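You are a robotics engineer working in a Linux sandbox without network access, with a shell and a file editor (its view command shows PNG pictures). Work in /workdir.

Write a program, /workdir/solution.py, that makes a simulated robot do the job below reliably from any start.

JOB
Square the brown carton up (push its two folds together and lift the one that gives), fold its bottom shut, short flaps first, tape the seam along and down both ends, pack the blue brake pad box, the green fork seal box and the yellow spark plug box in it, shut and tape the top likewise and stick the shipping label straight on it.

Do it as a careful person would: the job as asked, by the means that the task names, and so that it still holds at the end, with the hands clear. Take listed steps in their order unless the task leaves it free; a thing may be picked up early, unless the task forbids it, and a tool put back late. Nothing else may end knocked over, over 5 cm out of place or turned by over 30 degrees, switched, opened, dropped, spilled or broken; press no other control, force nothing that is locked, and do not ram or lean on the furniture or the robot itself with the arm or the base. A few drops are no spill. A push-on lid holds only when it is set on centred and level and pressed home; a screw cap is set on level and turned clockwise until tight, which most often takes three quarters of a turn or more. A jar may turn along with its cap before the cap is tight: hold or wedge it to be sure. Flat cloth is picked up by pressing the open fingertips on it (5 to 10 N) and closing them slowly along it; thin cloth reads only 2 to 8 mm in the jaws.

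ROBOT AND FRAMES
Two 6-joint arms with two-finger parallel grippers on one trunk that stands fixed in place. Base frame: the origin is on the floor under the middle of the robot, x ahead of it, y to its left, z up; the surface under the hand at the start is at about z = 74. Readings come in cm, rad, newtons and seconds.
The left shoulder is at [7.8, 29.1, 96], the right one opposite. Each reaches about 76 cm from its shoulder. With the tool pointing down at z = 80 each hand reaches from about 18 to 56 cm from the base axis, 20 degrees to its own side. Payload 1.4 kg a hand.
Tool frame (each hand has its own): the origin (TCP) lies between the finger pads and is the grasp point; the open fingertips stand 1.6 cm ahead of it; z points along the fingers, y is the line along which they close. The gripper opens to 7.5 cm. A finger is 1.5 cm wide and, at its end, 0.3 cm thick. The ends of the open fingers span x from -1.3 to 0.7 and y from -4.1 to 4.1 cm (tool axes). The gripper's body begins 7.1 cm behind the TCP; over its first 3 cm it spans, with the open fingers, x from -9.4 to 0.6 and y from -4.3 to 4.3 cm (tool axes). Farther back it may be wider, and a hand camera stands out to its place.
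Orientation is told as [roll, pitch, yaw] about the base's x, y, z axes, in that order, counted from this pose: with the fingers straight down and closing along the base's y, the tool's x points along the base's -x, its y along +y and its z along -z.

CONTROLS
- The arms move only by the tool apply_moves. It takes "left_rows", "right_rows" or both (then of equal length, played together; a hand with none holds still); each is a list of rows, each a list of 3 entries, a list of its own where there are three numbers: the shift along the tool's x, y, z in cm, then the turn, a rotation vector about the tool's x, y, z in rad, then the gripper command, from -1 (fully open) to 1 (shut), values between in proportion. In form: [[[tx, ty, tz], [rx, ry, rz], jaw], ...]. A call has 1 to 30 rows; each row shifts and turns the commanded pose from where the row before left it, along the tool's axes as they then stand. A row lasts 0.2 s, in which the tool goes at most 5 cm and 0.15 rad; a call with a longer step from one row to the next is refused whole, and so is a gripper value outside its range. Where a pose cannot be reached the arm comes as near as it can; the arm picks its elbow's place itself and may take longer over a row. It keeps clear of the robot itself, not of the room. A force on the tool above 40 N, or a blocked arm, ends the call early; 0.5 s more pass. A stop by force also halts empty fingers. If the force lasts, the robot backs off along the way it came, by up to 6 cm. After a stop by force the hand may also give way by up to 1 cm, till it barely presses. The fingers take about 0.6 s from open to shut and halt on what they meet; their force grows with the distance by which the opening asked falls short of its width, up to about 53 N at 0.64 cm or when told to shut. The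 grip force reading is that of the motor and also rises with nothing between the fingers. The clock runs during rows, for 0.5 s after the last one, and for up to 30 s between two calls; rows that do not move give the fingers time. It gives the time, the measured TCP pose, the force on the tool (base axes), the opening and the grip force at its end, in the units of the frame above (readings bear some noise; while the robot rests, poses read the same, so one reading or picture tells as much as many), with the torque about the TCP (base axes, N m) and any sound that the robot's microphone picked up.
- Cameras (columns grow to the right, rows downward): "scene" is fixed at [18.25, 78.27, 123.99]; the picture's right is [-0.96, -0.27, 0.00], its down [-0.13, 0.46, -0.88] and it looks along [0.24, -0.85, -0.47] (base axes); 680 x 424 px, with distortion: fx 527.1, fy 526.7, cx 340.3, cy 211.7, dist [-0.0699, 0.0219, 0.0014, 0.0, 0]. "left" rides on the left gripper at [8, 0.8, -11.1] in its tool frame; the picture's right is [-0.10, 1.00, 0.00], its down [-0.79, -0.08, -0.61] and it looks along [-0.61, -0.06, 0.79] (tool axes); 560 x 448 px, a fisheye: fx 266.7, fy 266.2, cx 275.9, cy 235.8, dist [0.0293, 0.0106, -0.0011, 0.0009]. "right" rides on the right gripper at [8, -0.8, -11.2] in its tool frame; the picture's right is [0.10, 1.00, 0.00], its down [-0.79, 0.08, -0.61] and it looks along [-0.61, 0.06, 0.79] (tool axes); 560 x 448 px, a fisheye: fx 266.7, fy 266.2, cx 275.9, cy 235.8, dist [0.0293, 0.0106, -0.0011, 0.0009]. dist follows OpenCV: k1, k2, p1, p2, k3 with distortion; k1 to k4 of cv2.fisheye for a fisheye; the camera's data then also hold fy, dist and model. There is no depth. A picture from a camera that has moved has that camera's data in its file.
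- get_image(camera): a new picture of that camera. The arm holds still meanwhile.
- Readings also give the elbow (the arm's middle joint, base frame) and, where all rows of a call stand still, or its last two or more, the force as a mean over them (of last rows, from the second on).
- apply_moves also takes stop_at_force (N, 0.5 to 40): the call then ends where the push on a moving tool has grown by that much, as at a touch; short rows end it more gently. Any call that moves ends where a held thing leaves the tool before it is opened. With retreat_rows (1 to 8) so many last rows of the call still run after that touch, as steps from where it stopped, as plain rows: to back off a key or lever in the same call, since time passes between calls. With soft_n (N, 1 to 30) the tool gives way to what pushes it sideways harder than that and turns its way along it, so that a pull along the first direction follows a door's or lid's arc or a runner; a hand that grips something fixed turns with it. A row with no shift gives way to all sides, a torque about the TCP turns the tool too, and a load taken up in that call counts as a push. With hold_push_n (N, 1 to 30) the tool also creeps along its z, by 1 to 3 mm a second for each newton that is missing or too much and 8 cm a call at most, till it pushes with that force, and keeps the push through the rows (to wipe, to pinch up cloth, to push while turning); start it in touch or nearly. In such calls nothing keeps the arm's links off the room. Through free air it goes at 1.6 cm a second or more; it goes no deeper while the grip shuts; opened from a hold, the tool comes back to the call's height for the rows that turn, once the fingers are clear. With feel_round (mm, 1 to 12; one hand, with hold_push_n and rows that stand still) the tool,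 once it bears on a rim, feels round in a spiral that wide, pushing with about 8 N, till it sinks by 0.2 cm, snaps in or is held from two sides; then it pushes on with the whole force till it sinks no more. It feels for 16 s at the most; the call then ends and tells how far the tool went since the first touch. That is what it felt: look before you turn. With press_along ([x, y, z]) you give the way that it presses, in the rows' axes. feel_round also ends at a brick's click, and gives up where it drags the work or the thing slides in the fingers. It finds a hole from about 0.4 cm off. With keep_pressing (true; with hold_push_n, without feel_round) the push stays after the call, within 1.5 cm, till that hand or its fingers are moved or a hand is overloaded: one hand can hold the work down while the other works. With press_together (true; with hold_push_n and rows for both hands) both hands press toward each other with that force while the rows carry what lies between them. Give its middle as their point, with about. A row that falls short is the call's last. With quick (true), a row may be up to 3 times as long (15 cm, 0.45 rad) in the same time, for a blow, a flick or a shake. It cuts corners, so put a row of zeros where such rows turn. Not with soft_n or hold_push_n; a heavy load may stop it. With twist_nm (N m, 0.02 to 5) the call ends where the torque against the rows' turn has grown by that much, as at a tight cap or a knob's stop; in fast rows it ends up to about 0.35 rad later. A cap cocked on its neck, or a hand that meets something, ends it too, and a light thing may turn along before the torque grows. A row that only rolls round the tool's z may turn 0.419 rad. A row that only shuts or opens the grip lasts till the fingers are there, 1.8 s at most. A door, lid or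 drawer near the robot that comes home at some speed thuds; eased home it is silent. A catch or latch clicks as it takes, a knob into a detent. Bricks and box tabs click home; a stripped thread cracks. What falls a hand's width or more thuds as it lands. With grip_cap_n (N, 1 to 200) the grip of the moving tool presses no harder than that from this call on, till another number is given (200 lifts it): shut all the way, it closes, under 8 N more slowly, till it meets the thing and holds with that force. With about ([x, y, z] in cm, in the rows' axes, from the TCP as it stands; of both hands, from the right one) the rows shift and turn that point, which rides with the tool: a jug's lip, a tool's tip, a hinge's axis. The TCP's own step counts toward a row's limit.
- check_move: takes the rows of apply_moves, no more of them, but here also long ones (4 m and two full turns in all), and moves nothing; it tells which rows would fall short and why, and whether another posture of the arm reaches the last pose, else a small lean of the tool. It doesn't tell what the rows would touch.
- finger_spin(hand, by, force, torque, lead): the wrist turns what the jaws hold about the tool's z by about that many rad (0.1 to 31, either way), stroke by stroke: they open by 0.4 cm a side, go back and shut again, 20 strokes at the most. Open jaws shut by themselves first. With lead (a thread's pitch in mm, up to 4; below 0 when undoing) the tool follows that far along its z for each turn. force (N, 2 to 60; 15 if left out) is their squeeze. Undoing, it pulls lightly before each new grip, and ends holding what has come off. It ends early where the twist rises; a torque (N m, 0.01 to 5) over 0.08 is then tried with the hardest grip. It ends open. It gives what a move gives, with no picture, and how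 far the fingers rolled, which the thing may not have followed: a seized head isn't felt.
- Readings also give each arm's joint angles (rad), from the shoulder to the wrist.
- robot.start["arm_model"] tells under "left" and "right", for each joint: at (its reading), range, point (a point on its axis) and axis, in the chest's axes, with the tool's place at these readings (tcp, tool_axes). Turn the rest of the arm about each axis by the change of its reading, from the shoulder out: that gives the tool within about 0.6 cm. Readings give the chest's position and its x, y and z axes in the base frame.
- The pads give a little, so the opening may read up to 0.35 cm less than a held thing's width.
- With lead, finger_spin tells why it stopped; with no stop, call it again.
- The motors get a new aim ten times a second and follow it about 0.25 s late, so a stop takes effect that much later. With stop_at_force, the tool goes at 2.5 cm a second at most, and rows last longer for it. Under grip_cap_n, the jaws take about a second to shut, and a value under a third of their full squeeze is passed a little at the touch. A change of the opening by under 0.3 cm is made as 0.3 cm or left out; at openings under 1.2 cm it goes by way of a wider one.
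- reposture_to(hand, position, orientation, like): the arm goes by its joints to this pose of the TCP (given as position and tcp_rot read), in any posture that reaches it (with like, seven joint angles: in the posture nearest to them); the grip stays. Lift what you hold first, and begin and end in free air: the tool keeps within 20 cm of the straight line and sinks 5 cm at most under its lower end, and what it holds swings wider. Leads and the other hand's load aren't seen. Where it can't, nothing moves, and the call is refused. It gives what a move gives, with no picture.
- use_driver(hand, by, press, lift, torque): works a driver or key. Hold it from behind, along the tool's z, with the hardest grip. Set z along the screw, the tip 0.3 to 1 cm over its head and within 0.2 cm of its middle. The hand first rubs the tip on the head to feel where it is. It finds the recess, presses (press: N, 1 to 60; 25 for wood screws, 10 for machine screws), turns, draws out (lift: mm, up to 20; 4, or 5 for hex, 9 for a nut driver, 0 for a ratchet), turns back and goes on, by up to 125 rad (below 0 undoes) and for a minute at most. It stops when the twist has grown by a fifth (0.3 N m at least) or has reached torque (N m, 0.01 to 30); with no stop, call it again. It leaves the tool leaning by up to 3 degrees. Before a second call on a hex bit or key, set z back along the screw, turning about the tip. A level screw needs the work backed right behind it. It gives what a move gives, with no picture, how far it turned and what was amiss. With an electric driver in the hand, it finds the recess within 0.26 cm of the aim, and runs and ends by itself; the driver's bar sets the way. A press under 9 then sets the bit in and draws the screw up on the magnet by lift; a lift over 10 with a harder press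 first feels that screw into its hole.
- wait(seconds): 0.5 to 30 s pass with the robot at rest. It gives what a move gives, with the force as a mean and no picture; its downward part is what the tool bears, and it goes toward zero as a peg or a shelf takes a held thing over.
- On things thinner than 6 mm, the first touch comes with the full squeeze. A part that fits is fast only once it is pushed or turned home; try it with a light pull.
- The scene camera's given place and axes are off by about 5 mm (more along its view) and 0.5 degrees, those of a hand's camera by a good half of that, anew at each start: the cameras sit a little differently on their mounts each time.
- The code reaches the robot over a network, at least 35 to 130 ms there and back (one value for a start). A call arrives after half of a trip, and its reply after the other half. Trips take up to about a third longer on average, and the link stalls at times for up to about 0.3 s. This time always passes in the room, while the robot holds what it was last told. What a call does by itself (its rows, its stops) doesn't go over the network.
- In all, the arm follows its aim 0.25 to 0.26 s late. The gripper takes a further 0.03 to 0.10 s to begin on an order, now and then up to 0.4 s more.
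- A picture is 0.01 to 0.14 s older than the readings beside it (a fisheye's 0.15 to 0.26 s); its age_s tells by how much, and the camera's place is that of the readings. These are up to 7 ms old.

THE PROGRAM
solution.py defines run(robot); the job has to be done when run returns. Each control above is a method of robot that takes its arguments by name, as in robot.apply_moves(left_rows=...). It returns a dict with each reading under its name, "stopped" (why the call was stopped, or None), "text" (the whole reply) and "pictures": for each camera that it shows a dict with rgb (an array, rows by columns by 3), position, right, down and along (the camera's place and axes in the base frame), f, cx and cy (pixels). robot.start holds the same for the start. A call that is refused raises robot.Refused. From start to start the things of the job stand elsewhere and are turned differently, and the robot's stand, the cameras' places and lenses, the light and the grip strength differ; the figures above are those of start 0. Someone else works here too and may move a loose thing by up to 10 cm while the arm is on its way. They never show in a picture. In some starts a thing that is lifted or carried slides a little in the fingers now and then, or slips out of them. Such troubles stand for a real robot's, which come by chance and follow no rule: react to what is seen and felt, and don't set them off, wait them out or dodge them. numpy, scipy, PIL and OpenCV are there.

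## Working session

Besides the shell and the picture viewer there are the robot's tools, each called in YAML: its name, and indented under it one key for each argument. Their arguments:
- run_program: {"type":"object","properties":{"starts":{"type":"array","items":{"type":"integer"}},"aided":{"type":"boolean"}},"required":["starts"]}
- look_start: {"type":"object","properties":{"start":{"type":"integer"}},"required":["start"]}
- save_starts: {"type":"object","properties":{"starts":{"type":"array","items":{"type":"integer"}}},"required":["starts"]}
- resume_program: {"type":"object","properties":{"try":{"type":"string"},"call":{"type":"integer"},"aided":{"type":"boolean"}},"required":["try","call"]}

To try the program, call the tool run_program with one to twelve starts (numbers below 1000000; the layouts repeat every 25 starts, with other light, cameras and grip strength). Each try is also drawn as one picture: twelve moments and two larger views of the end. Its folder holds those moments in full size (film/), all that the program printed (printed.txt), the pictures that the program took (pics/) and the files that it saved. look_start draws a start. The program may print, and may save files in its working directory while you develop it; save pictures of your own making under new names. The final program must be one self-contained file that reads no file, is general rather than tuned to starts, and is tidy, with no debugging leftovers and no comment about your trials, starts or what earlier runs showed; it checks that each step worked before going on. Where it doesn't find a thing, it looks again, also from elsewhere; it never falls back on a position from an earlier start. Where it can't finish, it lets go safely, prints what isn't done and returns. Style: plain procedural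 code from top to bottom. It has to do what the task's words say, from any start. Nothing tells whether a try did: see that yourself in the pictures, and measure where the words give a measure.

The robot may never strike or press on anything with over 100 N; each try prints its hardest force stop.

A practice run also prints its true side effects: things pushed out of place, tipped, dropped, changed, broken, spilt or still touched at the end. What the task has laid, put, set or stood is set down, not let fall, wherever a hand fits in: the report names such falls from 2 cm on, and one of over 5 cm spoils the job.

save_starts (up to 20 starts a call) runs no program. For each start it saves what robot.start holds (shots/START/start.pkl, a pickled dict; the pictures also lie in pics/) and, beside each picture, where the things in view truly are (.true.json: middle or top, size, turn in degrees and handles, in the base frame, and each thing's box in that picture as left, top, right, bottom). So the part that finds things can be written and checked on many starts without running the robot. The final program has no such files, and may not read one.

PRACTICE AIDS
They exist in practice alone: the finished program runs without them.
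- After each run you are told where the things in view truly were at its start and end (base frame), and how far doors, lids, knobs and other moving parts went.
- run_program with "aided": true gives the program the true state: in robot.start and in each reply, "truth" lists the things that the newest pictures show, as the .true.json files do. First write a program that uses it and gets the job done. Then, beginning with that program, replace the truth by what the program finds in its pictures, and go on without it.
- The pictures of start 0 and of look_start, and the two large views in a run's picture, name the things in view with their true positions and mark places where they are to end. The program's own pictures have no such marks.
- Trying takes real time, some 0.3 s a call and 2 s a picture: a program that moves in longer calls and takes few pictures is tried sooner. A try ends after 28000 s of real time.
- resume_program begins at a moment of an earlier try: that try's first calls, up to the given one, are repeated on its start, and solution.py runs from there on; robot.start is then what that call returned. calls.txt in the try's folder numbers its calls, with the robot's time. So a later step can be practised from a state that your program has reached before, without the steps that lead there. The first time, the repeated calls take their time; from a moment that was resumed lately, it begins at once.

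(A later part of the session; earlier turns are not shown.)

```bash
cd /workdir; cat > t1.py <<'E'
import json,pickle
import numpy as np
names=set()
for i in range(25):
    T={}
    for c in ('scene','left','right'):
        for t in json.load(open(f'shots/{i}/pics/000_{c}.true.json'))['things']:
            T[t['name']]=t
    names|=set(T)
    s=pickle.load(open(f'shots/{i}/start.pkl','rb'))
    def f(n):
        t=T.get(n)
        return '-' if not t else f"{t['centre']} {t.get('yaw')}"
    gun=[n for n in T if 'tape' in n]
    print(i,'C',f('brown carton back wall'),T['brown carton back wall']['axis'],T['brown carton back wall']['now'],'| tray',f('orange spares tray'),'| lab',f('shipping label'),'|',[(f(g)) for g in gun], 'cam',np.round(s['pictures']['scene']['position']))
print(names)
T={}
for c in ('scene','left','right'):
    for t in json.load(open(f'shots/3/pics/000_{c}.true.json'))['things']:
        T[t['name']]=t
for t in T.values():
    t.pop('box',0);print(t)
E
python3 t1.py
```

```text
0 C [43.0, -22.0, 75.1] None [-1.0, 0.0, 0.0] 178.0 | tray [38.8, 21.5, 74.7] -80.0 | lab [54.8, 21.4, 81.5] -84.0 | [] cam [ 18.  78. 124.]
1 C [48.0, -27.0, 75.1] None [-1.0, 0.0, 0.0] 178.0 | tray - | lab [59.9, 13.0, 81.5] -90.0 | [] cam [-25. -92. 134.]
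2 C [52.6, -36.5, 75.1] None [-1.0, -0.02, 0.0] 178.0 | tray [46.6, 4.3, 74.7] -81.0 | lab [63.3, -2.6, 81.5] -87.0 | [] cam [-16. -67. 115.]
3 C [53.0, -30.5, 75.1] None [-1.0, 0.0, 0.0] 178.0 | tray [48.6, 14.6, 74.7] 94.0 | lab [64.0, 10.8, 81.5] -106.0 | [] cam [ 28.  -5. 189.]
4 C [53.0, -37.0, 75.1] None [-1.0, 0.0, 0.0] 178.0 | tray [46.8, 11.4, 74.7] 177.0 | lab [64.4, -3.4, 81.5] -88.0 | [] cam [-10. -74. 112.]
5 C [43.0, -37.0, 75.1] None [-1.0, 0.0, 0.0] 178.0 | tray [37.4, 3.3, 74.7] -95.0 | lab [54.1, -2.1, 81.5] -100.0 | [] cam [ 36. -47. 170.]
6 C [53.0, -42.0, 75.1] None [-1.0, 0.0, 0.0] 178.0 | tray - | lab [63.3, -4.3, 81.5] -91.0 | [] cam [ -0. -85. 109.]
7 C [53.0, -32.0, 75.1] None [-1.0, 0.0, 0.0] 178.0 | tray [46.4, 19.1, 74.7] -84.0 | lab [63.1, 6.1, 81.5] -107.0 | [] cam [ -1. -82. 123.]
8 C [47.2, -36.6, 75.1] None [-1.0, 0.0, 0.0] 178.0 | tray [40.9, 8.9, 74.7] 101.0 | lab [57.1, 6.7, 81.5] -79.0 | [] cam [ 30. -40. 178.]
9 C [48.0, -27.0, 75.1] None [-1.0, 0.0, 0.0] 178.0 | tray [42.1, 15.5, 74.7] -87.0 | lab [58.4, 17.4, 81.5] -93.0 | [] cam [ 28. -27. 188.]
10 C [47.6, -37.4, 75.1] None [-1.0, 0.0, 0.0] 178.0 | tray [40.7, 5.2, 74.7] -87.0 | lab [58.3, 1.6, 81.5] -75.0 | [] cam [-12. -66. 124.]
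11 C [43.0, -37.0, 75.1] None [-1.0, 0.0, 0.0] 178.0 | tray - | lab [52.9, 3.3, 81.5] -112.0 | [] cam [ -20. -118.  122.]
12 C [48.0, -22.0, 75.1] None [-1.0, 0.0, 0.0] 178.0 | tray - | lab [55.1, 20.9, 81.5] -91.0 | [] cam [   0. -118.  114.]
13 C [48.0, -32.0, 75.1] None [-1.0, 0.0, 0.0] 178.0 | tray - | lab [58.4, 10.0, 81.5] -92.0 | [] cam [-12. -77. 112.]
14 C [51.5, -35.9, 75.1] None [-1.0, 0.05, 0.0] 178.0 | tray [50.0, 13.6, 74.7] -97.0 | lab [65.0, 8.0, 81.5] -86.0 | [] cam [ 25. -36. 218.]
15 C [53.0, -27.0, 75.1] None [-1.0, 0.0, 0.0] 178.0 | tray [45.9, 17.0, 74.7] -98.0 | lab [62.2, 11.2, 81.5] -109.0 | [] cam [ 42. -18. 176.]
16 C [47.1, -25.6, 75.1] None [-1.0, 0.04, 0.0] 178.0 | tray - | lab [59.9, 14.9, 81.5] -90.0 | [] cam [-15. -99. 137.]
17 C [48.0, -42.0, 75.1] None [-1.0, 0.0, 0.0] 178.0 | tray [42.6, 11.2, 74.7] -180.0 | lab [57.9, -7.0, 81.5] -89.0 | [] cam [-12. -75. 127.]
18 C [48.0, -22.0, 75.1] None [-1.0, 0.0, 0.0] 178.0 | tray [40.9, 22.2, 74.7] -90.0 | lab [58.4, 14.0, 81.5] -103.0 | [] cam [  2. -70. 126.]
19 C [46.9, -35.9, 75.1] None [-1.0, 0.02, 0.0] 178.0 | tray - | lab [58.6, 1.4, 81.5] -78.0 | [] cam [-15. -73. 107.]
20 C [48.0, -27.0, 75.1] None [-1.0, 0.0, 0.0] 178.0 | tray [40.5, 23.3, 74.7] 92.0 | lab [56.3, 10.3, 81.5] -92.0 | [] cam [ 55. -71. 153.]
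21 C [53.0, -31.1, 75.1] None [-1.0, -0.01, 0.0] 178.0 | tray - | lab [65.0, 7.5, 81.5] -90.0 | [] cam [  -1. -115.  117.]
22 C [48.0, -32.0, 75.1] None [-1.0, 0.0, 0.0] 178.0 | tray [42.0, 16.2, 74.7] 114.0 | lab [59.6, 12.7, 81.5] -91.0 | [] cam [  6. -88. 113.]
23 C [48.0, -22.0, 75.1] None [-1.0, 0.0, 0.0] 178.0 | tray [43.5, 23.7, 74.7] 80.0 | lab [59.8, 17.1, 81.5] -87.0 | [] cam [ 41. -72. 142.]
24 C [43.0, -27.0, 75.1] None [-1.0, 0.0, 0.0] 178.0 | tray [34.8, 13.7, 74.7] -86.0 | lab [54.3, 16.4, 81.5] -62.0 | [] cam [ 28. -35. 180.]
{'shipping label', 'green fork seal box', 'brown carton front top flap', 'brown carton right bottom flap', 'brown carton', 'label feeder', 'brown carton inside', 'brown carton right wall', 'brown carton front bottom flap', 'orange spares tray', 'brown carton left top flap', 'brown carton left wall', 'brown carton back bottom flap', 'blue brake pad box', 'brown carton back top flap', 'brown carton left bottom flap', 'yellow spark plug box', 'brown carton back wall'}
{'name': 'brown carton', 'centre': [53.0, -15.5, 74.2], 'size': [22.0, 10.1, 0.4], 'yaw': -90.0, 'tilt': 0, 'foot_top_z': [74.0, 74.3]}
{'name': 'blue brake pad box', 'centre': [49.1, 7.1, 75.8], 'size': [9.5, 5.0, 2.8], 'yaw': -176.0, 'tilt': 0, 'foot_top_z': [74.4, 77.2]}
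{'name': 'brown carton inside', 'top': [48.6, -15.5, 81.8], 'size': [20.8, 13.8], 'yaw': -90.0}
{'name': 'green fork seal box', 'centre': [48.4, 22.0, 75.7], 'size': [7.5, 5.6, 2.6], 'yaw': -177.0, 'tilt': 0, 'foot_top_z': [74.4, 77.0]}
{'name': 'yellow spark plug box', 'centre': [48.2, 14.6, 75.7], 'size': [9.0, 2.6, 2.6], 'yaw': -175.0, 'tilt': 0, 'foot_top_z': [74.4, 77.0]}
{'name': 'shipping label', 'centre': [64.0, 10.8, 81.5], 'size': [7.6, 11.4, 0.0], 'yaw': -106.0, 'tilt': 0, 'foot_top_z': [81.4, 81.6]}
{'name': 'brown carton left bottom flap', 'centre': [44.5, -12.0, 74.8], 'handles': [[41.6, -14.4, 74.9]], 'moves': 'turns', 'axis': [0.0, -1.0, 0.03], 'pivot': [48.4, -12.0, 74.8], 'now': 0.0, 'shut_open': [90.0, 0.0]}
{'name': 'brown carton front bottom flap', 'centre': [44.1, -15.5, 74.2], 'handles': [[41.2, -11.9, 74.2]], 'moves': 'turns', 'axis': [0.0, 1.0, 0.0], 'pivot': [48.0, -15.5, 74.2], 'now': 0.0, 'shut_open': [90.0, 0.0]}
{'name': 'brown carton back bottom flap', 'centre': [44.1, -30.5, 75.1], 'handles': [[41.1, -34.1, 75.1]], 'moves': 'turns', 'axis': [0.0, -1.0, 0.0], 'pivot': [47.9, -30.5, 75.1], 'now': 0.0, 'shut_open': [90.0, 0.0]}
{'name': 'brown carton left wall', 'centre': [53.0, -12.0, 74.8], 'moves': 'turns', 'axis': [-1.0, 0.0, 0.0], 'pivot': [53.0, -19.5, 74.9], 'now': 2.0, 'shut_open': [90.0, 0.0]}
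{'name': 'brown carton back wall', 'centre': [53.0, -30.5, 75.1], 'moves': 'turns', 'axis': [-1.0, 0.0, 0.0], 'pivot': [52.9, -41.5, 74.9], 'now': 178.0, 'shut_open': [90.0, 0.0]}
{'name': 'orange spares tray', 'centre': [48.6, 14.6, 74.7], 'size': [24.0, 16.0, 1.4], 'yaw': 94.0, 'tilt': 0, 'foot_top_z': [74.0, 75.4]}
```

View /workdir/runs/003_start3/pics/000_scene.png

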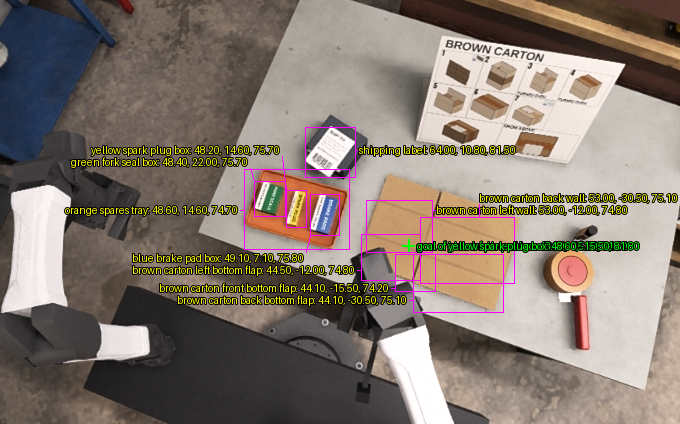

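```bash
cd /workdir; cat > t2.py <<'E'
import pickle, numpy as np
from scipy.spatial.transform import Rotation as Rot
np.set_printoptions(precision=3,suppress=True,linewidth=150)
for st in (0,3,5):
  s=pickle.load(open(f'shots/{st}/start.pkl','rb'))
  for h in ('left','right'):
    m=s['arm_model'][h]
    at=np.array(m['at']);P=np.array(m['point']);A=np.array(m['axis'])
    q=np.array([0,0,0,np.pi/2,np.pi/2,np.pi/2,0])
    R=np.eye(3);t=np.zeros(3)
    print(st,h)
    for i in range(7):
        if i==2: continue
        a=A[i]/np.linalg.norm(A[i])
        print('  ',i,R@P[i]+t,R@a)
        Ri=Rot.from_rotvec(a*(q[i]-at[i])).as_matrix()
        t=t+R@(P[i]-Ri@P[i]);R=R@Ri
    print('  tcp',R@np.array(m['tcp'])+t, (R@np.array(m['tool_axes']).T).round(3).tolist())
E
python3 t2.py
```

```text
0 left
   0 [ 6.   30.   -4.09] [ 0.  0. -1.]
   1 [ 7.999 29.994  0.   ] [0. 1. 0.]
   3 [ 8.002 29.992 26.396] [ 0.  1. -0.]
   4 [32.499 29.998 32.397] [ 0.  1. -0.]
   5 [36.455 30.    24.993] [ 1. -0. -0.]
   6 [32.498 29.997 21.467] [0. 0. 1.]
  tcp [28.095 29.993  8.367] [[-1.0, 0.0, -0.0], [0.0, 1.0, -0.0], [0.0, -0.0, -1.0]]
0 right
   0 [  6.   -30.    -4.09] [0. 0. 1.]
   1 [  8.001 -30.003   0.   ] [-0.  1.  0.]
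   3 [  8.005 -29.995  26.398] [-0.  1. -0.]
   4 [ 32.498 -29.991  32.399] [-0.  1. -0.]
   5 [ 36.453 -29.996  25.004] [-1. -0. -0.]
   6 [ 32.497 -29.995  21.469] [ 0.  0. -1.]
  tcp [ 28.101 -29.997   8.374] [[-1.0, -0.0, 0.0], [-0.0, 1.0, 0.0], [-0.0, 0.0, -1.0]]
3 left
   0 [ 6.   30.   -4.09] [ 0.  0. -1.]
   1 [ 7.995 29.997  0.   ] [-0.  1.  0.]
   3 [ 7.998 29.992 26.397] [-0.  1.  0.]
   4 [32.497 29.996 32.399] [-0.  1. -0.]
   5 [36.447 29.997 25.004] [1. 0. 0.]
   6 [32.496 30.002 21.469] [-0.  0.  1.]
  tcp [28.097 30.001  8.372] [[-1.0, -0.0, 0.0], [-0.0, 1.0, -0.0], [-0.0, -0.0, -1.0]]
3 right
   0 [  6.   -30.    -4.09] [0. 0. 1.]
   1 [  7.998 -29.995  -0.   ] [0. 1. 0.]
   3 [  7.994 -29.997  26.399] [ 0.  1. -0.]
   4 [ 32.499 -29.995  32.407] [ 0.  1. -0.]
   5 [ 36.448 -30.004  25.004] [-1.  0. -0.]
   6 [ 32.495 -30.003  21.477] [ 0.  0. -1.]
  tcp [ 28.101 -29.998   8.374] [[-1.0, 0.0, 0.0], [-0.0, 1.0, 0.0], [-0.0, 0.0, -1.0]]
5 left
   0 [ 6.   30.   -4.09] [ 0.  0. -1.]
   1 [ 8.001 30.    -0.   ] [-0.  1.  0.]
   3 [ 7.994 29.997 26.397] [-0.  1. -0.]
   4 [32.494 30.    32.404] [-0.  1.  0.]
   5 [36.449 30.    25.003] [1. 0. 0.]
   6 [32.501 29.999 21.473] [-0. -0.  1.]
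  tcp [28.1   30.003  8.37 ] [[-1.0, 0.0, 0.0], [0.0, 1.0, 0.0], [-0.0, -0.0, -1.0]]
5 right
   0 [  6.   -30.    -4.09] [0. 0. 1.]
   1 [  8.001 -29.998   0.   ] [0. 1. 0.]
   3 [  8.004 -30.     26.399] [ 0.  1. -0.]
   4 [ 32.503 -29.992  32.398] [0. 1. 0.]
   5 [ 36.451 -30.     25.002] [-1.  0.  0.]
   6 [ 32.506 -29.997  21.467] [ 0.  0. -1.]
  tcp [ 28.103 -29.996   8.371] [[-1.0, -0.0, 0.0], [-0.0, 1.0, 0.0], [-0.0, 0.0, -1.0]]
```

```bash
cd /workdir; mkdir -p dev; cat > dev/lib.py <<'E'
import math
import time
import cv2
import numpy as np
from scipy.spatial.transform import Rotation, Slerp
from scipy.optimize import least_squares
np.set_printoptions(precision=2, suppress=True, linewidth=170)

HANDS = ("left", "right")
DOWN = np.diag([-1.0, 1.0, -1.0])
EX, EY, EZ = np.eye(3)
rad = math.radians
deg = math.degrees


def vec(*a):
    return np.array(a, float)


def unit(v):
    return np.asarray(v, float) / np.linalg.norm(v)


def rot(axis, degrees):
    return Rotation.from_rotvec(unit(axis) * rad(degrees)).as_matrix()


def rotvec(R):
    return Rotation.from_matrix(R).as_rotvec()


def from_rpy(rpy):
    return Rotation.from_euler("xyz", rpy).as_matrix() @ DOWN


def to_rpy(R):
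    return Rotation.from_matrix(R @ DOWN).as_euler("xyz")


def frame(z, y=None, x=None):
    z = unit(z)
    if y is not None:
        y = unit(np.asarray(y, float) - z * np.dot(z, y))
        return np.column_stack([np.cross(y, z), y, z])
    x = unit(np.asarray(x, float) - z * np.dot(z, x))
    return np.column_stack([x, np.cross(z, x), z])


LIM = np.array([[-2.583, 3.019], [-1.536, 2.059], [0.035, 3.054], [-1.536, 1.536], [0.035, 3.107], [-2.059, 2.059]])
L1, L2, A2 = 26.4, math.hypot(24.5, 6.0), math.atan2(6.0, 24.5)


def fk(hand, q):
    s = 1 if hand == "left" else -1
    R = rot(EZ, -s * deg(q[0]))
    p = vec(6, 30 * s, 96) + R @ vec(2, 0, 0)
    pts = [p]
    R = R @ rot(EY, deg(q[1]))
    p = p + R @ vec(0, 0, 26.4)
    pts.append(p)
    R = R @ rot(EY, deg(q[2]) - 90)
    p = p + R @ vec(24.5, 0, 6)
    pts.append(p)
    R = R @ rot(EY, deg(q[3]) - 90)
    p = p + R @ vec(0, 0, -7.4)
    pts.append(p)
    R = R @ rot(EX, s * (deg(q[4]) - 90)) @ rot(EZ, s * deg(q[5]))
    return p + R @ vec(-4.4, 0, -16.63), R @ DOWN, pts


def ik(hand, p, R):
    """joint angles and margin (rad) to the nearest limit; negative: out of reach"""
    s = 1 if hand == "left" else -1
    w = p - R @ vec(4.4, 0, 16.63) - vec(6, 30 * s, 96)
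    yaw = math.atan2(w[1], w[0])
    M = rot(EZ, -deg(yaw)) @ R @ DOWN
    pitch, side, roll = Rotation.from_matrix(M).as_euler("YXZ")
    r = math.hypot(w[0], w[1]) - 2 + 7.4 * math.sin(pitch)
    h = w[2] + 7.4 * math.cos(pitch)
    d = math.hypot(r, h)
    c = (d * d - L1 * L1 - L2 * L2) / (2 * L1 * L2)
    bend = math.acos(max(-1, min(1, c)))
    q1 = math.atan2(r, h) - math.atan2(L2 * math.sin(bend), L1 + L2 * math.cos(bend))
    q2 = bend + A2
    q = vec(-s * yaw, q1, q2, pitch - q1 - q2 + math.pi, math.pi / 2 + s * side, s * roll)
    margin = min(np.min(q - LIM[:, 0]), np.min(LIM[:, 1] - q), (L1 + L2 - d) / 10)
    return q, margin


def joints(reply, hand):
    return np.delete(np.array(reply[hand + "_joint angles"]), 2)


def project(cam, pts):
    d = np.atleast_2d(pts) - np.array(cam["position"])
    c = d @ np.array([cam["right"], cam["down"], cam["along"]]).T
    k = cam["dist"]
    if cam["model"] == "fisheye":
        r = np.hypot(c[:, 0], c[:, 1]) + 1e-9
        t = np.arctan2(r, c[:, 2])
        g = t * (1 + k[0] * t**2 + k[1] * t**4 + k[2] * t**6 + k[3] * t**8) / r
        x, y = c[:, 0] * g, c[:, 1] * g
    else:
        z = np.maximum(c[:, 2], 1e-3)
        a, b = c[:, 0] / z, c[:, 1] / z
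        r2 = np.minimum(a * a + b * b, 1.5)
        g = 1 + k[0] * r2 + k[1] * r2**2 + k[4] * r2**3
        x = a * g + 2 * k[2] * a * b + k[3] * (r2 + 2 * a * a)
        y = b * g + k[2] * (r2 + 2 * b * b) + 2 * k[3] * a * b
    return np.column_stack([cam["f"] * x + cam["cx"], cam["fy"] * y + cam["cy"]])


def rays(cam, px):
    px = np.atleast_2d(np.asarray(px, float))
    x, y = (px[:, 0] - cam["cx"]) / cam["f"], (px[:, 1] - cam["cy"]) / cam["fy"]
    k = cam["dist"]
    if cam["model"] == "fisheye":
        r = np.hypot(x, y) + 1e-9
        t = r.copy()
        for _ in range(12):
            t = r / (1 + k[0] * t**2 + k[1] * t**4 + k[2] * t**6 + k[3] * t**8)
        c = np.column_stack([np.sin(t) * x / r, np.sin(t) * y / r, np.cos(t)])
    else:
        a, b = x.copy(), y.copy()
        for _ in range(12):
            r2 = a * a + b * b
            g = 1 + k[0] * r2 + k[1] * r2**2 + k[4] * r2**3
            a, b = (x - 2 * k[2] * a * b - k[3] * (r2 + 2 * a * a)) / g, (y - k[2] * (r2 + 2 * b * b) - 2 * k[3] * a * b) / g
        c = np.column_stack([a, b, np.ones_like(a)])
        c /= np.linalg.norm(c, axis=1)[:, None]
    return c @ np.array([cam["right"], cam["down"], cam["along"]])


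def on_plane(cam, px, z):
    d = rays(cam, px)
    o = np.array(cam["position"])
    return o + d * ((z - o[2]) / d[:, 2])[:, None]


class S:
    robot = None
    last = None
    cmd = {}
    jaw = {}


def pose(hand):
    return np.array(S.last[hand + "_position"], float), from_rpy(S.last[hand + "_tcp_rot"])


def force(hand):
    return np.array(S.last[hand + "_contact_force"], float)


def begin(robot):
    S.robot, S.last = robot, robot.start
    for h in HANDS:
        S.cmd[h] = pose(h)
        S.jaw[h] = -1.0 if S.last[h + "_grip_force"] < 3 and S.last[h + "_finger_gap"] > 7 else 1.0


def line(a, b, n):
    w = rotvec(a[1].T @ b[1])
    return [(a[0] + (b[0] - a[0]) * i / n, a[1] @ Rotation.from_rotvec(w * i / n).as_matrix()) for i in range(1, n + 1)]


def steps(a, b, v, w=0.14):
    return max(1, math.ceil(max(np.linalg.norm(b[0] - a[0]) / v, np.linalg.norm(rotvec(a[1].T @ b[1])) / w)))


def play(paths, **opt):
    n = max(len(p) for p in paths.values())
    for k in range(0, n, 30):
        args = {}
        for h, path in paths.items():
            path = (path + [path[-1]] * n)[k:min(n, k + 30)]
            rows, (p, R) = [], S.cmd[h]
            for q, Q in path:
                rows.append([(R.T @ (q - p)).tolist(), rotvec(R.T @ Q).tolist(), float(S.jaw[h])])
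                p, R = q, Q
            args[h + "_rows"] = rows
            S.cmd[h] = (p, R)
        S.last = S.robot.apply_moves(**args, **opt)
        if S.last["stopped"]:
            print("STOP", S.last["stopped"])
            for h in paths:
                S.cmd[h] = pose(h)
            return False
    return True


def move(v=4.0, w=0.14, opt={}, **goals):
    n = max(steps(S.cmd[h], g, v, w) for h, g in goals.items())
    return play({h: line(S.cmd[h], g, n) for h, g in goals.items()}, **opt)


def grip(hand, jaw, **opt):
    S.jaw[hand] = jaw
    play({hand: [S.cmd[hand]] * 2}, **opt)


def snap(cam):
    r = S.robot.get_image(camera=cam)
    S.img = r
    return r["pictures"][cam]


def show(tag="", hands=HANDS):
    for h in hands:
        p, R = pose(h)
        print(f"{tag:10s}{h[0]} t={S.last['time']:.1f} p={p} e={p - S.cmd[h][0]} er={np.degrees(rotvec(R @ S.cmd[h][1].T))} F={force(h)} gap={S.last[h + '_finger_gap']} gf={S.last[h + '_grip_force']}")


def truth(reply=None, keys=("carton",)):
    T = {t["name"]: t for t in (reply or S.last).get("truth", [])}
    return T

E
cat > t3.py <<'E'
import sys; sys.path.insert(0,'dev')
from lib import *
import pickle
for st in (0,3,5):
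  s=pickle.load(open(f'shots/{st}/start.pkl','rb'))
  for h in HANDS:
    q=joints(s,h); p,R,pts=fk(h,q)
    print(p,s[h+'_position'],to_rpy(R)*100,s[h+'_tcp_rot'],pts[1],s[h+'_elbow'])
    print(ik(h,p,R),q)
  
for st in (0,3,5,8,9,14,15,24):
  s=pickle.load(open(f'shots/{st}/start.pkl','rb'))
c=pickle.load(open(f'shots/3/start.pkl','rb'))['pictures']['scene']
print('table corners',on_plane(c,[[199,233],[643,388],[299,0]],74))
print('card foot',on_plane(c,[[416,141],[595,162]],74))
print('gun',on_plane(c,[[582,347],[580,297],[570,270],[591,231]],79))
E
python3 t3.py
```

```text
[28.73 17.01 99.92] [28.73, 17.0, 99.89] [-0.31 -0.25 -1.1 ] [-0.002, -0.002, -0.011] [ 10.37  27.91 122.25] [10.39, 27.9, 122.2]
(array([0.45, 0.11, 1.64, 1.39, 1.57, 0.44]), np.float64(0.14100000000000046)) [0.45 0.11 1.64 1.4  1.57 0.44]
[26.71 -4.76 98.44] [26.73, -4.76, 98.44] [-0.33 -0.12  1.6 ] [-0.003, -0.001, 0.016] [ 13.39 -22.53 120.99] [13.39, -22.5, 121.0]
(array([0.79, 0.33, 1.42, 1.39, 1.57, 0.77]), np.float64(0.14500000000000068)) [0.79 0.33 1.42 1.39 1.57 0.78]
[ 26.51  45.83 100.25] [26.52, 45.83, 100.24] [0.87 0.35 0.9 ] [0.009, 0.004, 0.009] [  9.68  32.32 122.3 ] [9.71, 32.3, 122.3]
(array([-0.56,  0.09,  1.64,  1.41,  1.58, -0.55]), np.float64(0.12900000000000067)) [-0.56  0.09  1.64  1.41  1.58 -0.55]
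[ 24.85 -10.95 102.2 ] [24.86, -10.97, 102.18] [0.96 0.69 0.9 ] [0.01, 0.007, 0.008] [ 10.01 -26.75 122.21] [10.0, -26.82, 122.2]
(array([0.68, 0.12, 1.53, 1.49, 1.56, 0.67]), np.float64(0.0470000000000006)) [0.68 0.12 1.53 1.49 1.56 0.67]
[ 26.87   5.47 100.36] [26.89, 5.43, 100.36] [ 0.41 -0.61 -1.1 ] [0.002, -0.007, -0.011] [ 13.29  22.86 121.09] [13.3, 22.9, 121.1]
(array([0.78, 0.32, 1.36, 1.46, 1.58, 0.76]), np.float64(0.07499999999999951)) [0.78 0.32 1.36 1.46 1.58 0.76]
[ 32.01 -22.8   95.43] [32.05, -22.82, 95.47] [1.14 0.3  0.7 ] [0.012, 0.002, 0.005] [ 12.02 -28.61 122.07] [12.0, -28.6, 122.1]
(array([0.23, 0.16, 1.76, 1.23, 1.56, 0.22]), np.float64(0.3089999999999997)) [0.23 0.16 1.76 1.23 1.56 0.22]
table corners [[ 34.85  36.5   74.  ]
 [ 35.21 -82.78  74.  ]
 [110.34  37.05  74.  ]]
card foot [[ 78.32  -9.51  74.  ]
 [ 89.43 -58.29  74.  ]]
gun [[ 39.36 -62.94  79.  ]
 [ 50.84 -59.74  79.  ]
 [ 56.51 -55.81  79.  ]
 [ 68.03 -58.8   79.  ]]
```

```bash
cd /workdir; cat > mk.sh <<'E'
#!/bin/bash
cat dev/lib.py "$@" > solution.py; python3 -m py_compile solution.py
E
chmod +x mk.sh
cat >> dev/lib.py <<'E'

CAM_AT = {"left": vec(8, 0.8, -11.1), "right": vec(8, -0.8, -11.2)}


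def tool(yaw=0.0, pitch=0.0, roll=0.0, side=0.0):
    """yaw: heading; pitch: fingers raised from straight down toward the heading; roll about the fingers"""
    return rot(EZ, yaw) @ rot(EY, -pitch) @ rot(EX, side) @ rot(EZ, roll) @ DOWN

E
cat > dev/e1.py <<'E'

def run(robot):
    begin(robot)
    print({k: v for k, v in robot.start.items() if k in ('truth',)})
    def go(h, p, R):
        print(h, p, 'margin', ik(h, p, R))
        move(**{h: (p, R)})
        show('', [h])
    go('left', vec(30, 35, 100), tool(0, 0))
    print(S.last['text'], S.last['pictures'].keys())
    go('right', vec(50, -20, 100), tool(0, 90))
    snap('right')
    go('right', vec(62, -20, 93), tool(0, 95))
    snap('right')
    go('right', vec(50, -35, 100), tool(0, 50))
    go('right', vec(45, -50, 92), tool(0, 30))
    snap('right')
    go('right', vec(45, -45, 87), tool(-40, 50))
    snap('right')
    go('right', vec(45, -42, 100), tool(-20, 50))
    go('left', vec(45, 22, 90), tool(0, 60))
    snap('left')
    snap('scene')
E
./mk.sh dev/e1.py
```

```text
(no output)
```

run_program:
  starts: [0]
  aided: true

```text
start 0: the program ran to its end; ended at 16 s after 14 calls; force stops 0; side effects: none; picture: runs/004_start0/film.png
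truly, at the start (base frame, cm): brown carton middle [43.0, -7.0, 74.2], turned -90.0 degrees; blue brake pad box middle [37.5, 28.9, 75.8], turned 10.0 degrees; brown carton inside top [38.5, -7.0, 81.8], turned -90.0 degrees; green fork seal box middle [39.8, 14.1, 75.7], turned 9.0 degrees; yellow spark plug box middle [39.2, 21.6, 75.7], turned 11.0 degrees; shipping label middle [54.8, 21.4, 81.5], turned -84.0 degrees; brown carton left bottom flap middle [34.5, -3.5, 74.8], turned to 0.0 degrees (shut 90.0, open 0.0); brown carton front bottom flap middle [34.1, -7.0, 74.2], turned to 0.0 degrees (shut 90.0, open 0.0); orange spares tray middle [38.8, 21.5, 74.7], turned -80.0 degrees; brown carton left wall middle [43.0, -3.5, 74.8], turned to 2.0 degrees (shut 90.0, open 0.0); brown carton back bottom flap middle [34.1, -22.0, 75.1], turned to 0.0 degrees (shut 90.0, open 0.0); brown carton back wall middle [43.0, -22.0, 75.1], turned to 178.0 degrees (shut 90.0, open 0.0); brown carton left top flap middle [51.5, -3.5, 74.8], turned to 0.0 degrees (shut 90.0, open 0.0); brown carton front top flap middle [51.9, -7.0, 74.2], turned to 0.0 degrees (shut 90.0, open 0.0); label feeder middle [57.3, 21.7, 77.7], turned -84.0 degrees; brown carton back top flap middle [51.9, -22.0, 75.1], turned to 0.0 degrees (shut 90.0, open 0.0)
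truly, at the end (base frame, cm): brown carton middle [43.0, -7.0, 74.2], turned -90.0 degrees; blue brake pad box middle [37.5, 28.9, 75.8], turned 10.0 degrees; brown carton inside top [38.5, -7.0, 81.8], turned -90.0 degrees; green fork seal box middle [39.8, 14.1, 75.7], turned 9.0 degrees; yellow spark plug box middle [39.2, 21.6, 75.7], turned 11.0 degrees; shipping label middle [54.8, 21.4, 81.5], turned -84.0 degrees; orange spares tray middle [38.8, 21.5, 74.7], turned -80.0 degrees; label feeder middle [57.3, 21.7, 77.7], turned -84.0 degrees; red tape gun middle [42.8, -50.2, 76.9], turned -13.0 degrees; brown carton right wall middle [43.0, -25.5, 74.4], turned to 2.0 degrees (shut 90.0, open 0.0); brown carton right top flap middle [51.5, -25.5, 74.4], turned to -0.0 degrees (shut 90.0, open 0.0); brown carton left wall middle [43.0, -3.5, 74.8], turned to 2.0 degrees (shut 90.0, open 0.0); brown carton left top flap middle [51.5, -3.5, 74.8], turned to 0.0 degrees (shut 90.0, open 0.0); brown carton back wall middle [43.0, -22.0, 75.1], turned to 178.0 degrees (shut 90.0, open 0.0); brown carton back top flap middle [51.9, -22.0, 75.1], turned to 0.0 degrees (shut 90.0, open 0.0); brown carton left bottom flap middle [34.5, -3.5, 74.8], turned to 0.0 degrees (shut 90.0, open 0.0)
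truly, parts that move: brown carton left bottom flap turns from 90 (shut) to 0 (open) degrees: 0 at the start, 0 to 0 on the way, 0 at the end; brown carton front bottom flap turns from 90 (shut) to 0 (open) degrees: 0 at the start, 0 to 0 on the way, 0 at the end; brown carton left wall turns from 90 (shut) to 0 (open) degrees: 2 at the start, 2 to 2 on the way, 2 at the end; brown carton back bottom flap turns from 90 (shut) to 0 (open) degrees: 0 at the start, 0 to 0 on the way, 0 at the end; brown carton back wall turns from 90 (shut) to 0 (open) degrees: 178 at the start, 178 to 178 on the way, 178 at the end; brown carton left top flap turns from 90 (shut) to 0 (open) degrees: 0 at the start, 0 to 0 on the way, 0 at the end; brown carton front top flap turns from 90 (shut) to 0 (open) degrees: 0 at the start, 0 to 0 on the way, 0 at the end; brown carton back top flap turns from 90 (shut) to 0 (open) degrees: 0 at the start, 0 to 0 on the way, 0 at the end
 -0.29 -0.1 ] er=[0.51 0.24 1.72] F=[-1.5  0.2 -1.1] gap=7.51 gf=0.0
time: 1.6
left_position: [29.58, 34.71, 99.9]
left_tcp_rot: [0.009, 0.004, 0.03]
left_contact_force: [-1.5, 0.2, -1.1]
left_wrist_torque: [-0.01, -0.02, 0.03]
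left_finger_gap: 7.51
left_grip_force: 0.0
left_joint angles: [-0.166, 0.049, 0.0, 1.7, 1.395, 1.58, -0.136]
left_elbow: [9.29, 30.49, 122.41]
right_position: [26.72, -4.74, 98.44]
right_tcp_rot: [-0.003, -0.001, 0.018]
right_contact_force: [-0.3, 0.0, -0.8]
right_wrist_torque: [0.01, 0.02, -0.02]
right_finger_gap: 7.51
right_grip_force: 0.0
right_joint angles: [0.791, 0.328, 0.0, 1.424, 1.391, 1.574, 0.775]
right_elbow: [13.39, -22.5, 121.0]
left joints allow a turn about the tool's z of: [1.92, -2.269]
chest position: [0.01, -0.01, 96.0]
chest axes: [[1.0, 0.0, 0.0], [0.0, 1.0, 0.0], [0.0, 0.0, 1.0]] dict_keys([])
right [ 50. -20. 100.] margin (array([ 0.35,  0.08,  2.53, -1.03,  1.92, -0.  ]), np.float64(0.5054490551443025))
          r t=4.6 p=[ 49.72 -20.08  98.85] e=[-0.28 -0.08 -1.15] er=[-0.12  3.6  -0.92] F=[-0.5  0.3  1.1] gap=7.51 gf=0.1
right [ 62. -20.  93.] margin (array([ 0.25,  0.7 ,  2.1 , -1.31,  1.82, -0.02]), np.float64(0.2234216071601307))
          r t=6.2 p=[ 61.44 -19.79  92.43] e=[-0.56  0.21 -0.57] er=[ 0.28  2.04 -0.5 ] F=[-2.8 -0.1  1.4] gap=7.51 gf=0.0
right [ 50. -35. 100.] margin (array([-0.15,  0.07,  1.88,  0.32,  1.46, -0.09]), np.float64(1.1735423633069308))
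          r t=8.2 p=[ 51.26 -35.35  99.84] e=[ 1.26 -0.35 -0.16] er=[-0.42 -2.77 -1.7 ] F=[ 0.3 -0.3 -2.2] gap=7.51 gf=0.1
right [ 45. -50.  92.] margin (array([-0.53,  0.38,  1.64,  0.66,  1.32, -0.47]), np.float64(0.8783786961777151))
          r t=9.8 p=[ 44.9  -50.05  92.2 ] e=[-0.1  -0.05  0.2 ] er=[-0.6  -0.7  -1.78] F=[-2.9  2.2 -0.9] gap=7.51 gf=0.1
right [ 45. -45.  87.] margin (array([-0.27,  0.21,  2.28, -0.17,  1.9 ,  0.29]), np.float64(0.7757948990829018))
          r t=11.9 p=[ 44.69 -44.75  86.23] e=[-0.31  0.25 -0.77] er=[0.69 2.13 1.91] F=[ 2.1 -0.9  0.2] gap=7.51 gf=0.1
right [ 45. -42. 100.] margin (array([-0.28, -0.07,  2.02,  0.32,  1.62,  0.04]), np.float64(1.0374189136268934))
          r t=13.4 p=[ 45.69 -42.29  99.84] e=[ 0.69 -0.29 -0.16] er=[-0.3  -1.5  -1.69] F=[ 0.   0.3 -0.5] gap=7.51 gf=0.0
left [45. 22. 90.] margin (array([ 0.29,  0.02,  2.5 , -0.41,  1.82,  0.15]), np.float64(0.551776607071659))
          l t=15.7 p=[43.79 22.17 89.24] e=[-1.21  0.17 -0.76] er=[ 0.81  3.89 -1.24] F=[0.6 1.1 1.2] gap=7.51 gf=0.0
```

```bash
cd /workdir; ls -R runs/004_start0; cat runs/004_start0/calls.txt | cut -c1-200; head -c 300 runs/004_start0/printed.txt; cat > mont.py <<'E'
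import sys,cv2,glob,numpy as np
# mont.py out cols scale files...
out,cols,sc=sys.argv[1],int(sys.argv[2]),float(sys.argv[3])
fs=sys.argv[4:]
ims=[]
for f in fs:
    im=cv2.imread(f)
    im=cv2.resize(im,None,fx=sc,fy=sc,interpolation=cv2.INTER_CUBIC if sc>1 else cv2.INTER_AREA)
    cv2.putText(im,f.split('/')[-1][:-4],(3,14),0,0.5,(0,255,0),1)
    ims.append(im)
H=max(i.shape[0] for i in ims);W=max(i.shape[1] for i in ims)
rows=(len(ims)+cols-1)//cols
M=np.zeros((rows*H,cols*W,3),np.uint8)
for k,im in enumerate(ims):
    M[k//cols*H:k//cols*H+im.shape[0],k%cols*W:k%cols*W+im.shape[1]]=im
cv2.imwrite(out,M)
E
python3 mont.py v/a.png 3 1.2 $(ls runs/004_start0/pics/*.png | grep -v 000_)
```

```text
runs/004_start0:
calls.txt
film
film.png
pics
printed.txt
solution.py

runs/004_start0/film:
00_0s.png
01_0s.png
02_6s.png
03_6s.png
04_6s.png
05_12s.png
06_12s.png
07_16s.png
08_16s.png
09_16s.png
10_16s.png
11_16s.png

runs/004_start0/pics:
000_left.json
000_left.png
000_right.json
000_right.png
000_scene.json
000_scene.png
003_right.json
003_right.png
006_right.json
006_right.png
009_right.json
009_right.png
012_right.json
012_right.png
015_left.json
015_left.png
016_scene.json
016_scene.png
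1 1.6 s apply_moves
2 4.6 s apply_moves
3 4.8 s get_image
4 6.2 s apply_moves
5 6.3 s get_image
6 8.2 s apply_moves
7 9.8 s apply_moves
8 9.9 s get_image
9 11.9 s apply_moves
10 12.0 s get_image
11 13.4 s apply_moves
12 15.7 s apply_moves
13 15.8 s get_image
14 15.9 s get_image
{'truth': [{'name': 'brown carton', 'centre': [43.0, -7.0, 74.2], 'size': [22.0, 10.1, 0.4], 'yaw': -90.0, 'tilt': 0, 'foot_top_z': [74.0, 74.3]}, {'name': 'blue brake pad box', 'centre': [37.5, 28.9, 75.8], 'size': [9.5, 5.0, 2.8], 'yaw': 10.0, 'tilt': 0, 'foot_top_z': [74.4, 77.2]}, {'name': 'brow
```

View /workdir/v/a.png

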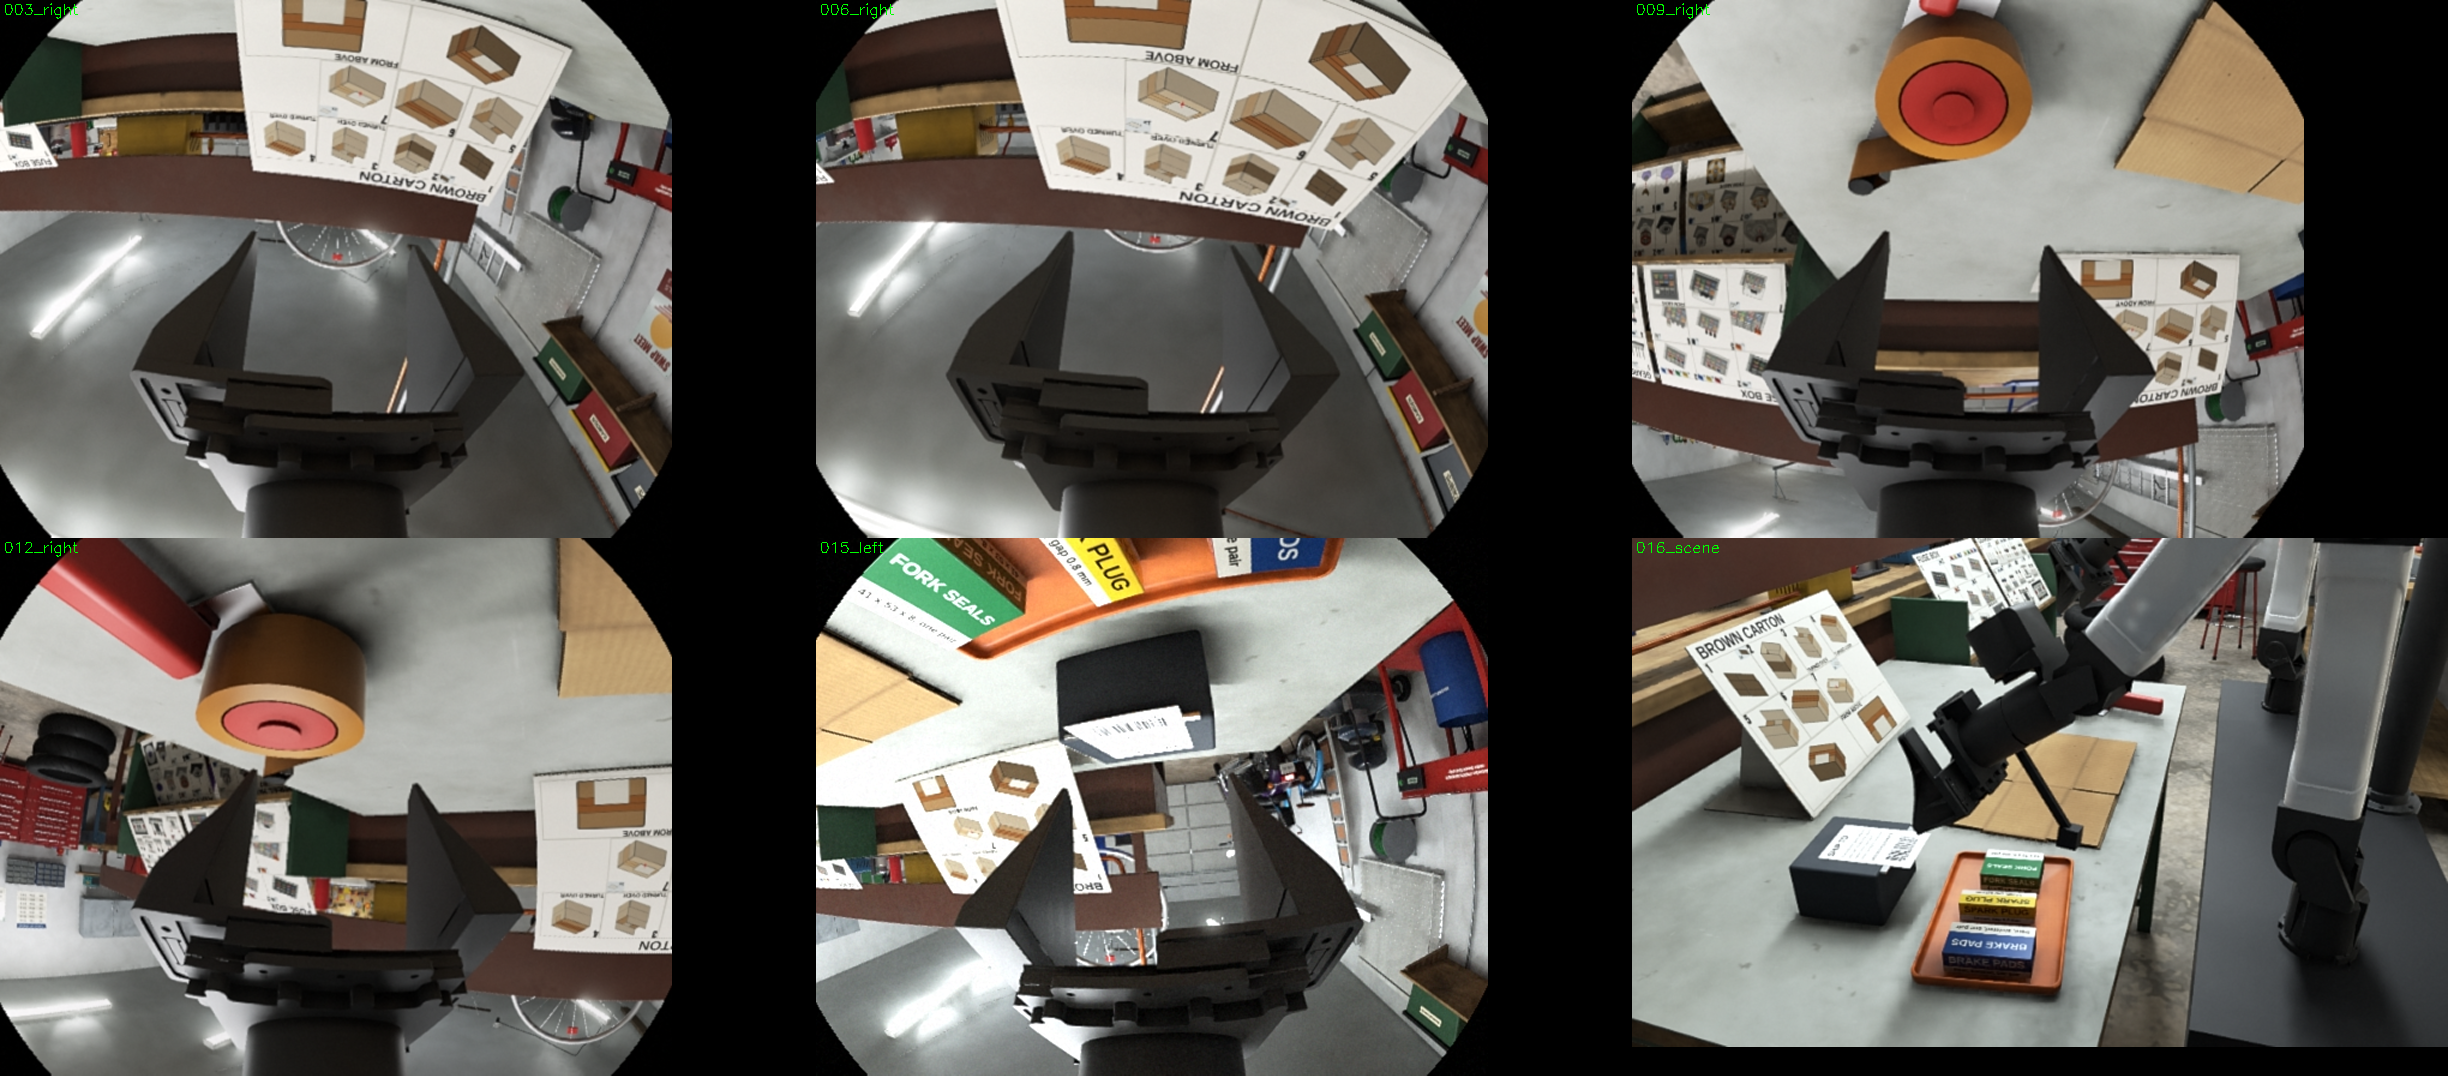

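View /workdir/runs/004_start0/film.png

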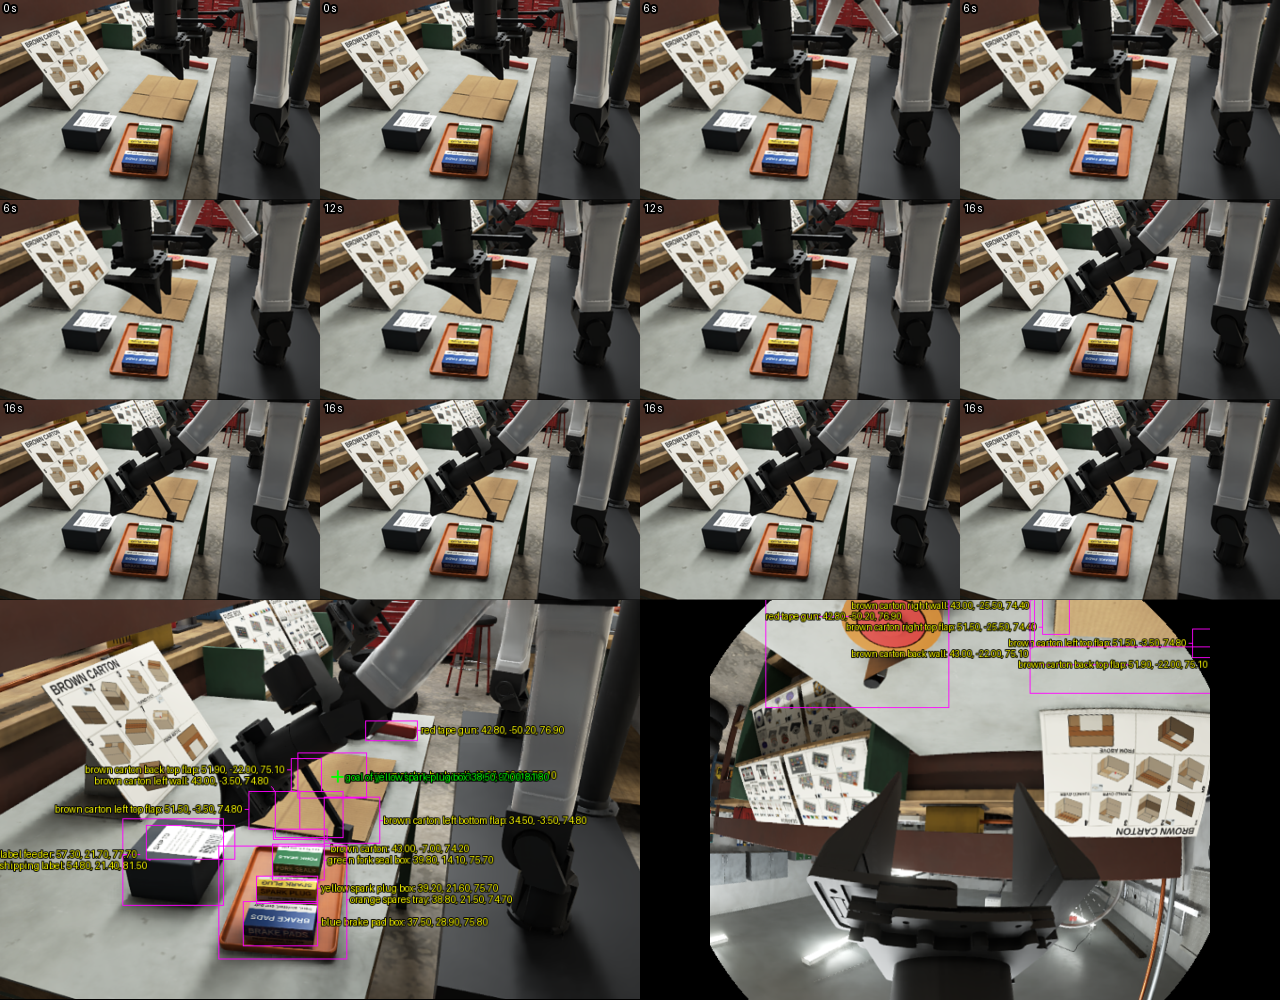

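```bash
cd /workdir; cat >> dev/lib.py <<'E'

def cam_pose(hand, at, target, up=EZ):
    """tool pose that puts the hand camera at `at`, with the target in the free upper part of its picture"""
    look = unit(vec(-0.15, 0, 1))
    a = frame(look, y=EY)
    b = frame(np.asarray(target, float) - at, x=-np.asarray(up, float))
    R = b @ a.T
    return np.asarray(at, float) - R @ CAM_AT[hand], R


def go(h, p, R, **k):
    q, m = ik(h, p, R)
    if m < 0.02:
        print('MARGIN', h, p, q, m)
    ok = move(**{h: (np.asarray(p, float), R)}, **k)
    show('', [h])
    return ok

E
cat > dev/e1.py <<'E'

def run(robot):
    begin(robot)
    go('left', vec(30, 35, 100), tool(0, 0))
    go('right', vec(50, -20, 100), tool(0, 70))
    for y in (-6,-18,-28):
        go('right', *cam_pose('right', vec(62+0.2*(-y), y, 99), vec(82+0.2*(-y), y-2, 92)))
        snap('right')
    go('right', *cam_pose('right', vec(60, -18, 92), vec(80, -20, 80)))
    snap('right')
    go('right', vec(50, -35, 100), tool(0, 50))
    go('right', *cam_pose('right', vec(42, -50, 100), vec(44, -50, 76), up=EX))
    snap('right')
    print(truth(S.img)['red tape gun'])
    go('right', *cam_pose('right', vec(50, -52, 98), vec(51, -52, 76), up=EX))
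    snap('right')
    go('right', vec(50, -50, 98), tool(0, 20))
    go('right', *cam_pose('right', vec(44, -66, 90), vec(53, -54, 76), up=EZ))
    snap('right')
    go('right', vec(50, -50, 98), tool(0, 20))
    go('right', *cam_pose('right', vec(52, -40, 92), vec(54, -52, 76), up=EZ))
    snap('right')
E
./mk.sh dev/e1.py
```

```text
(no output)
```

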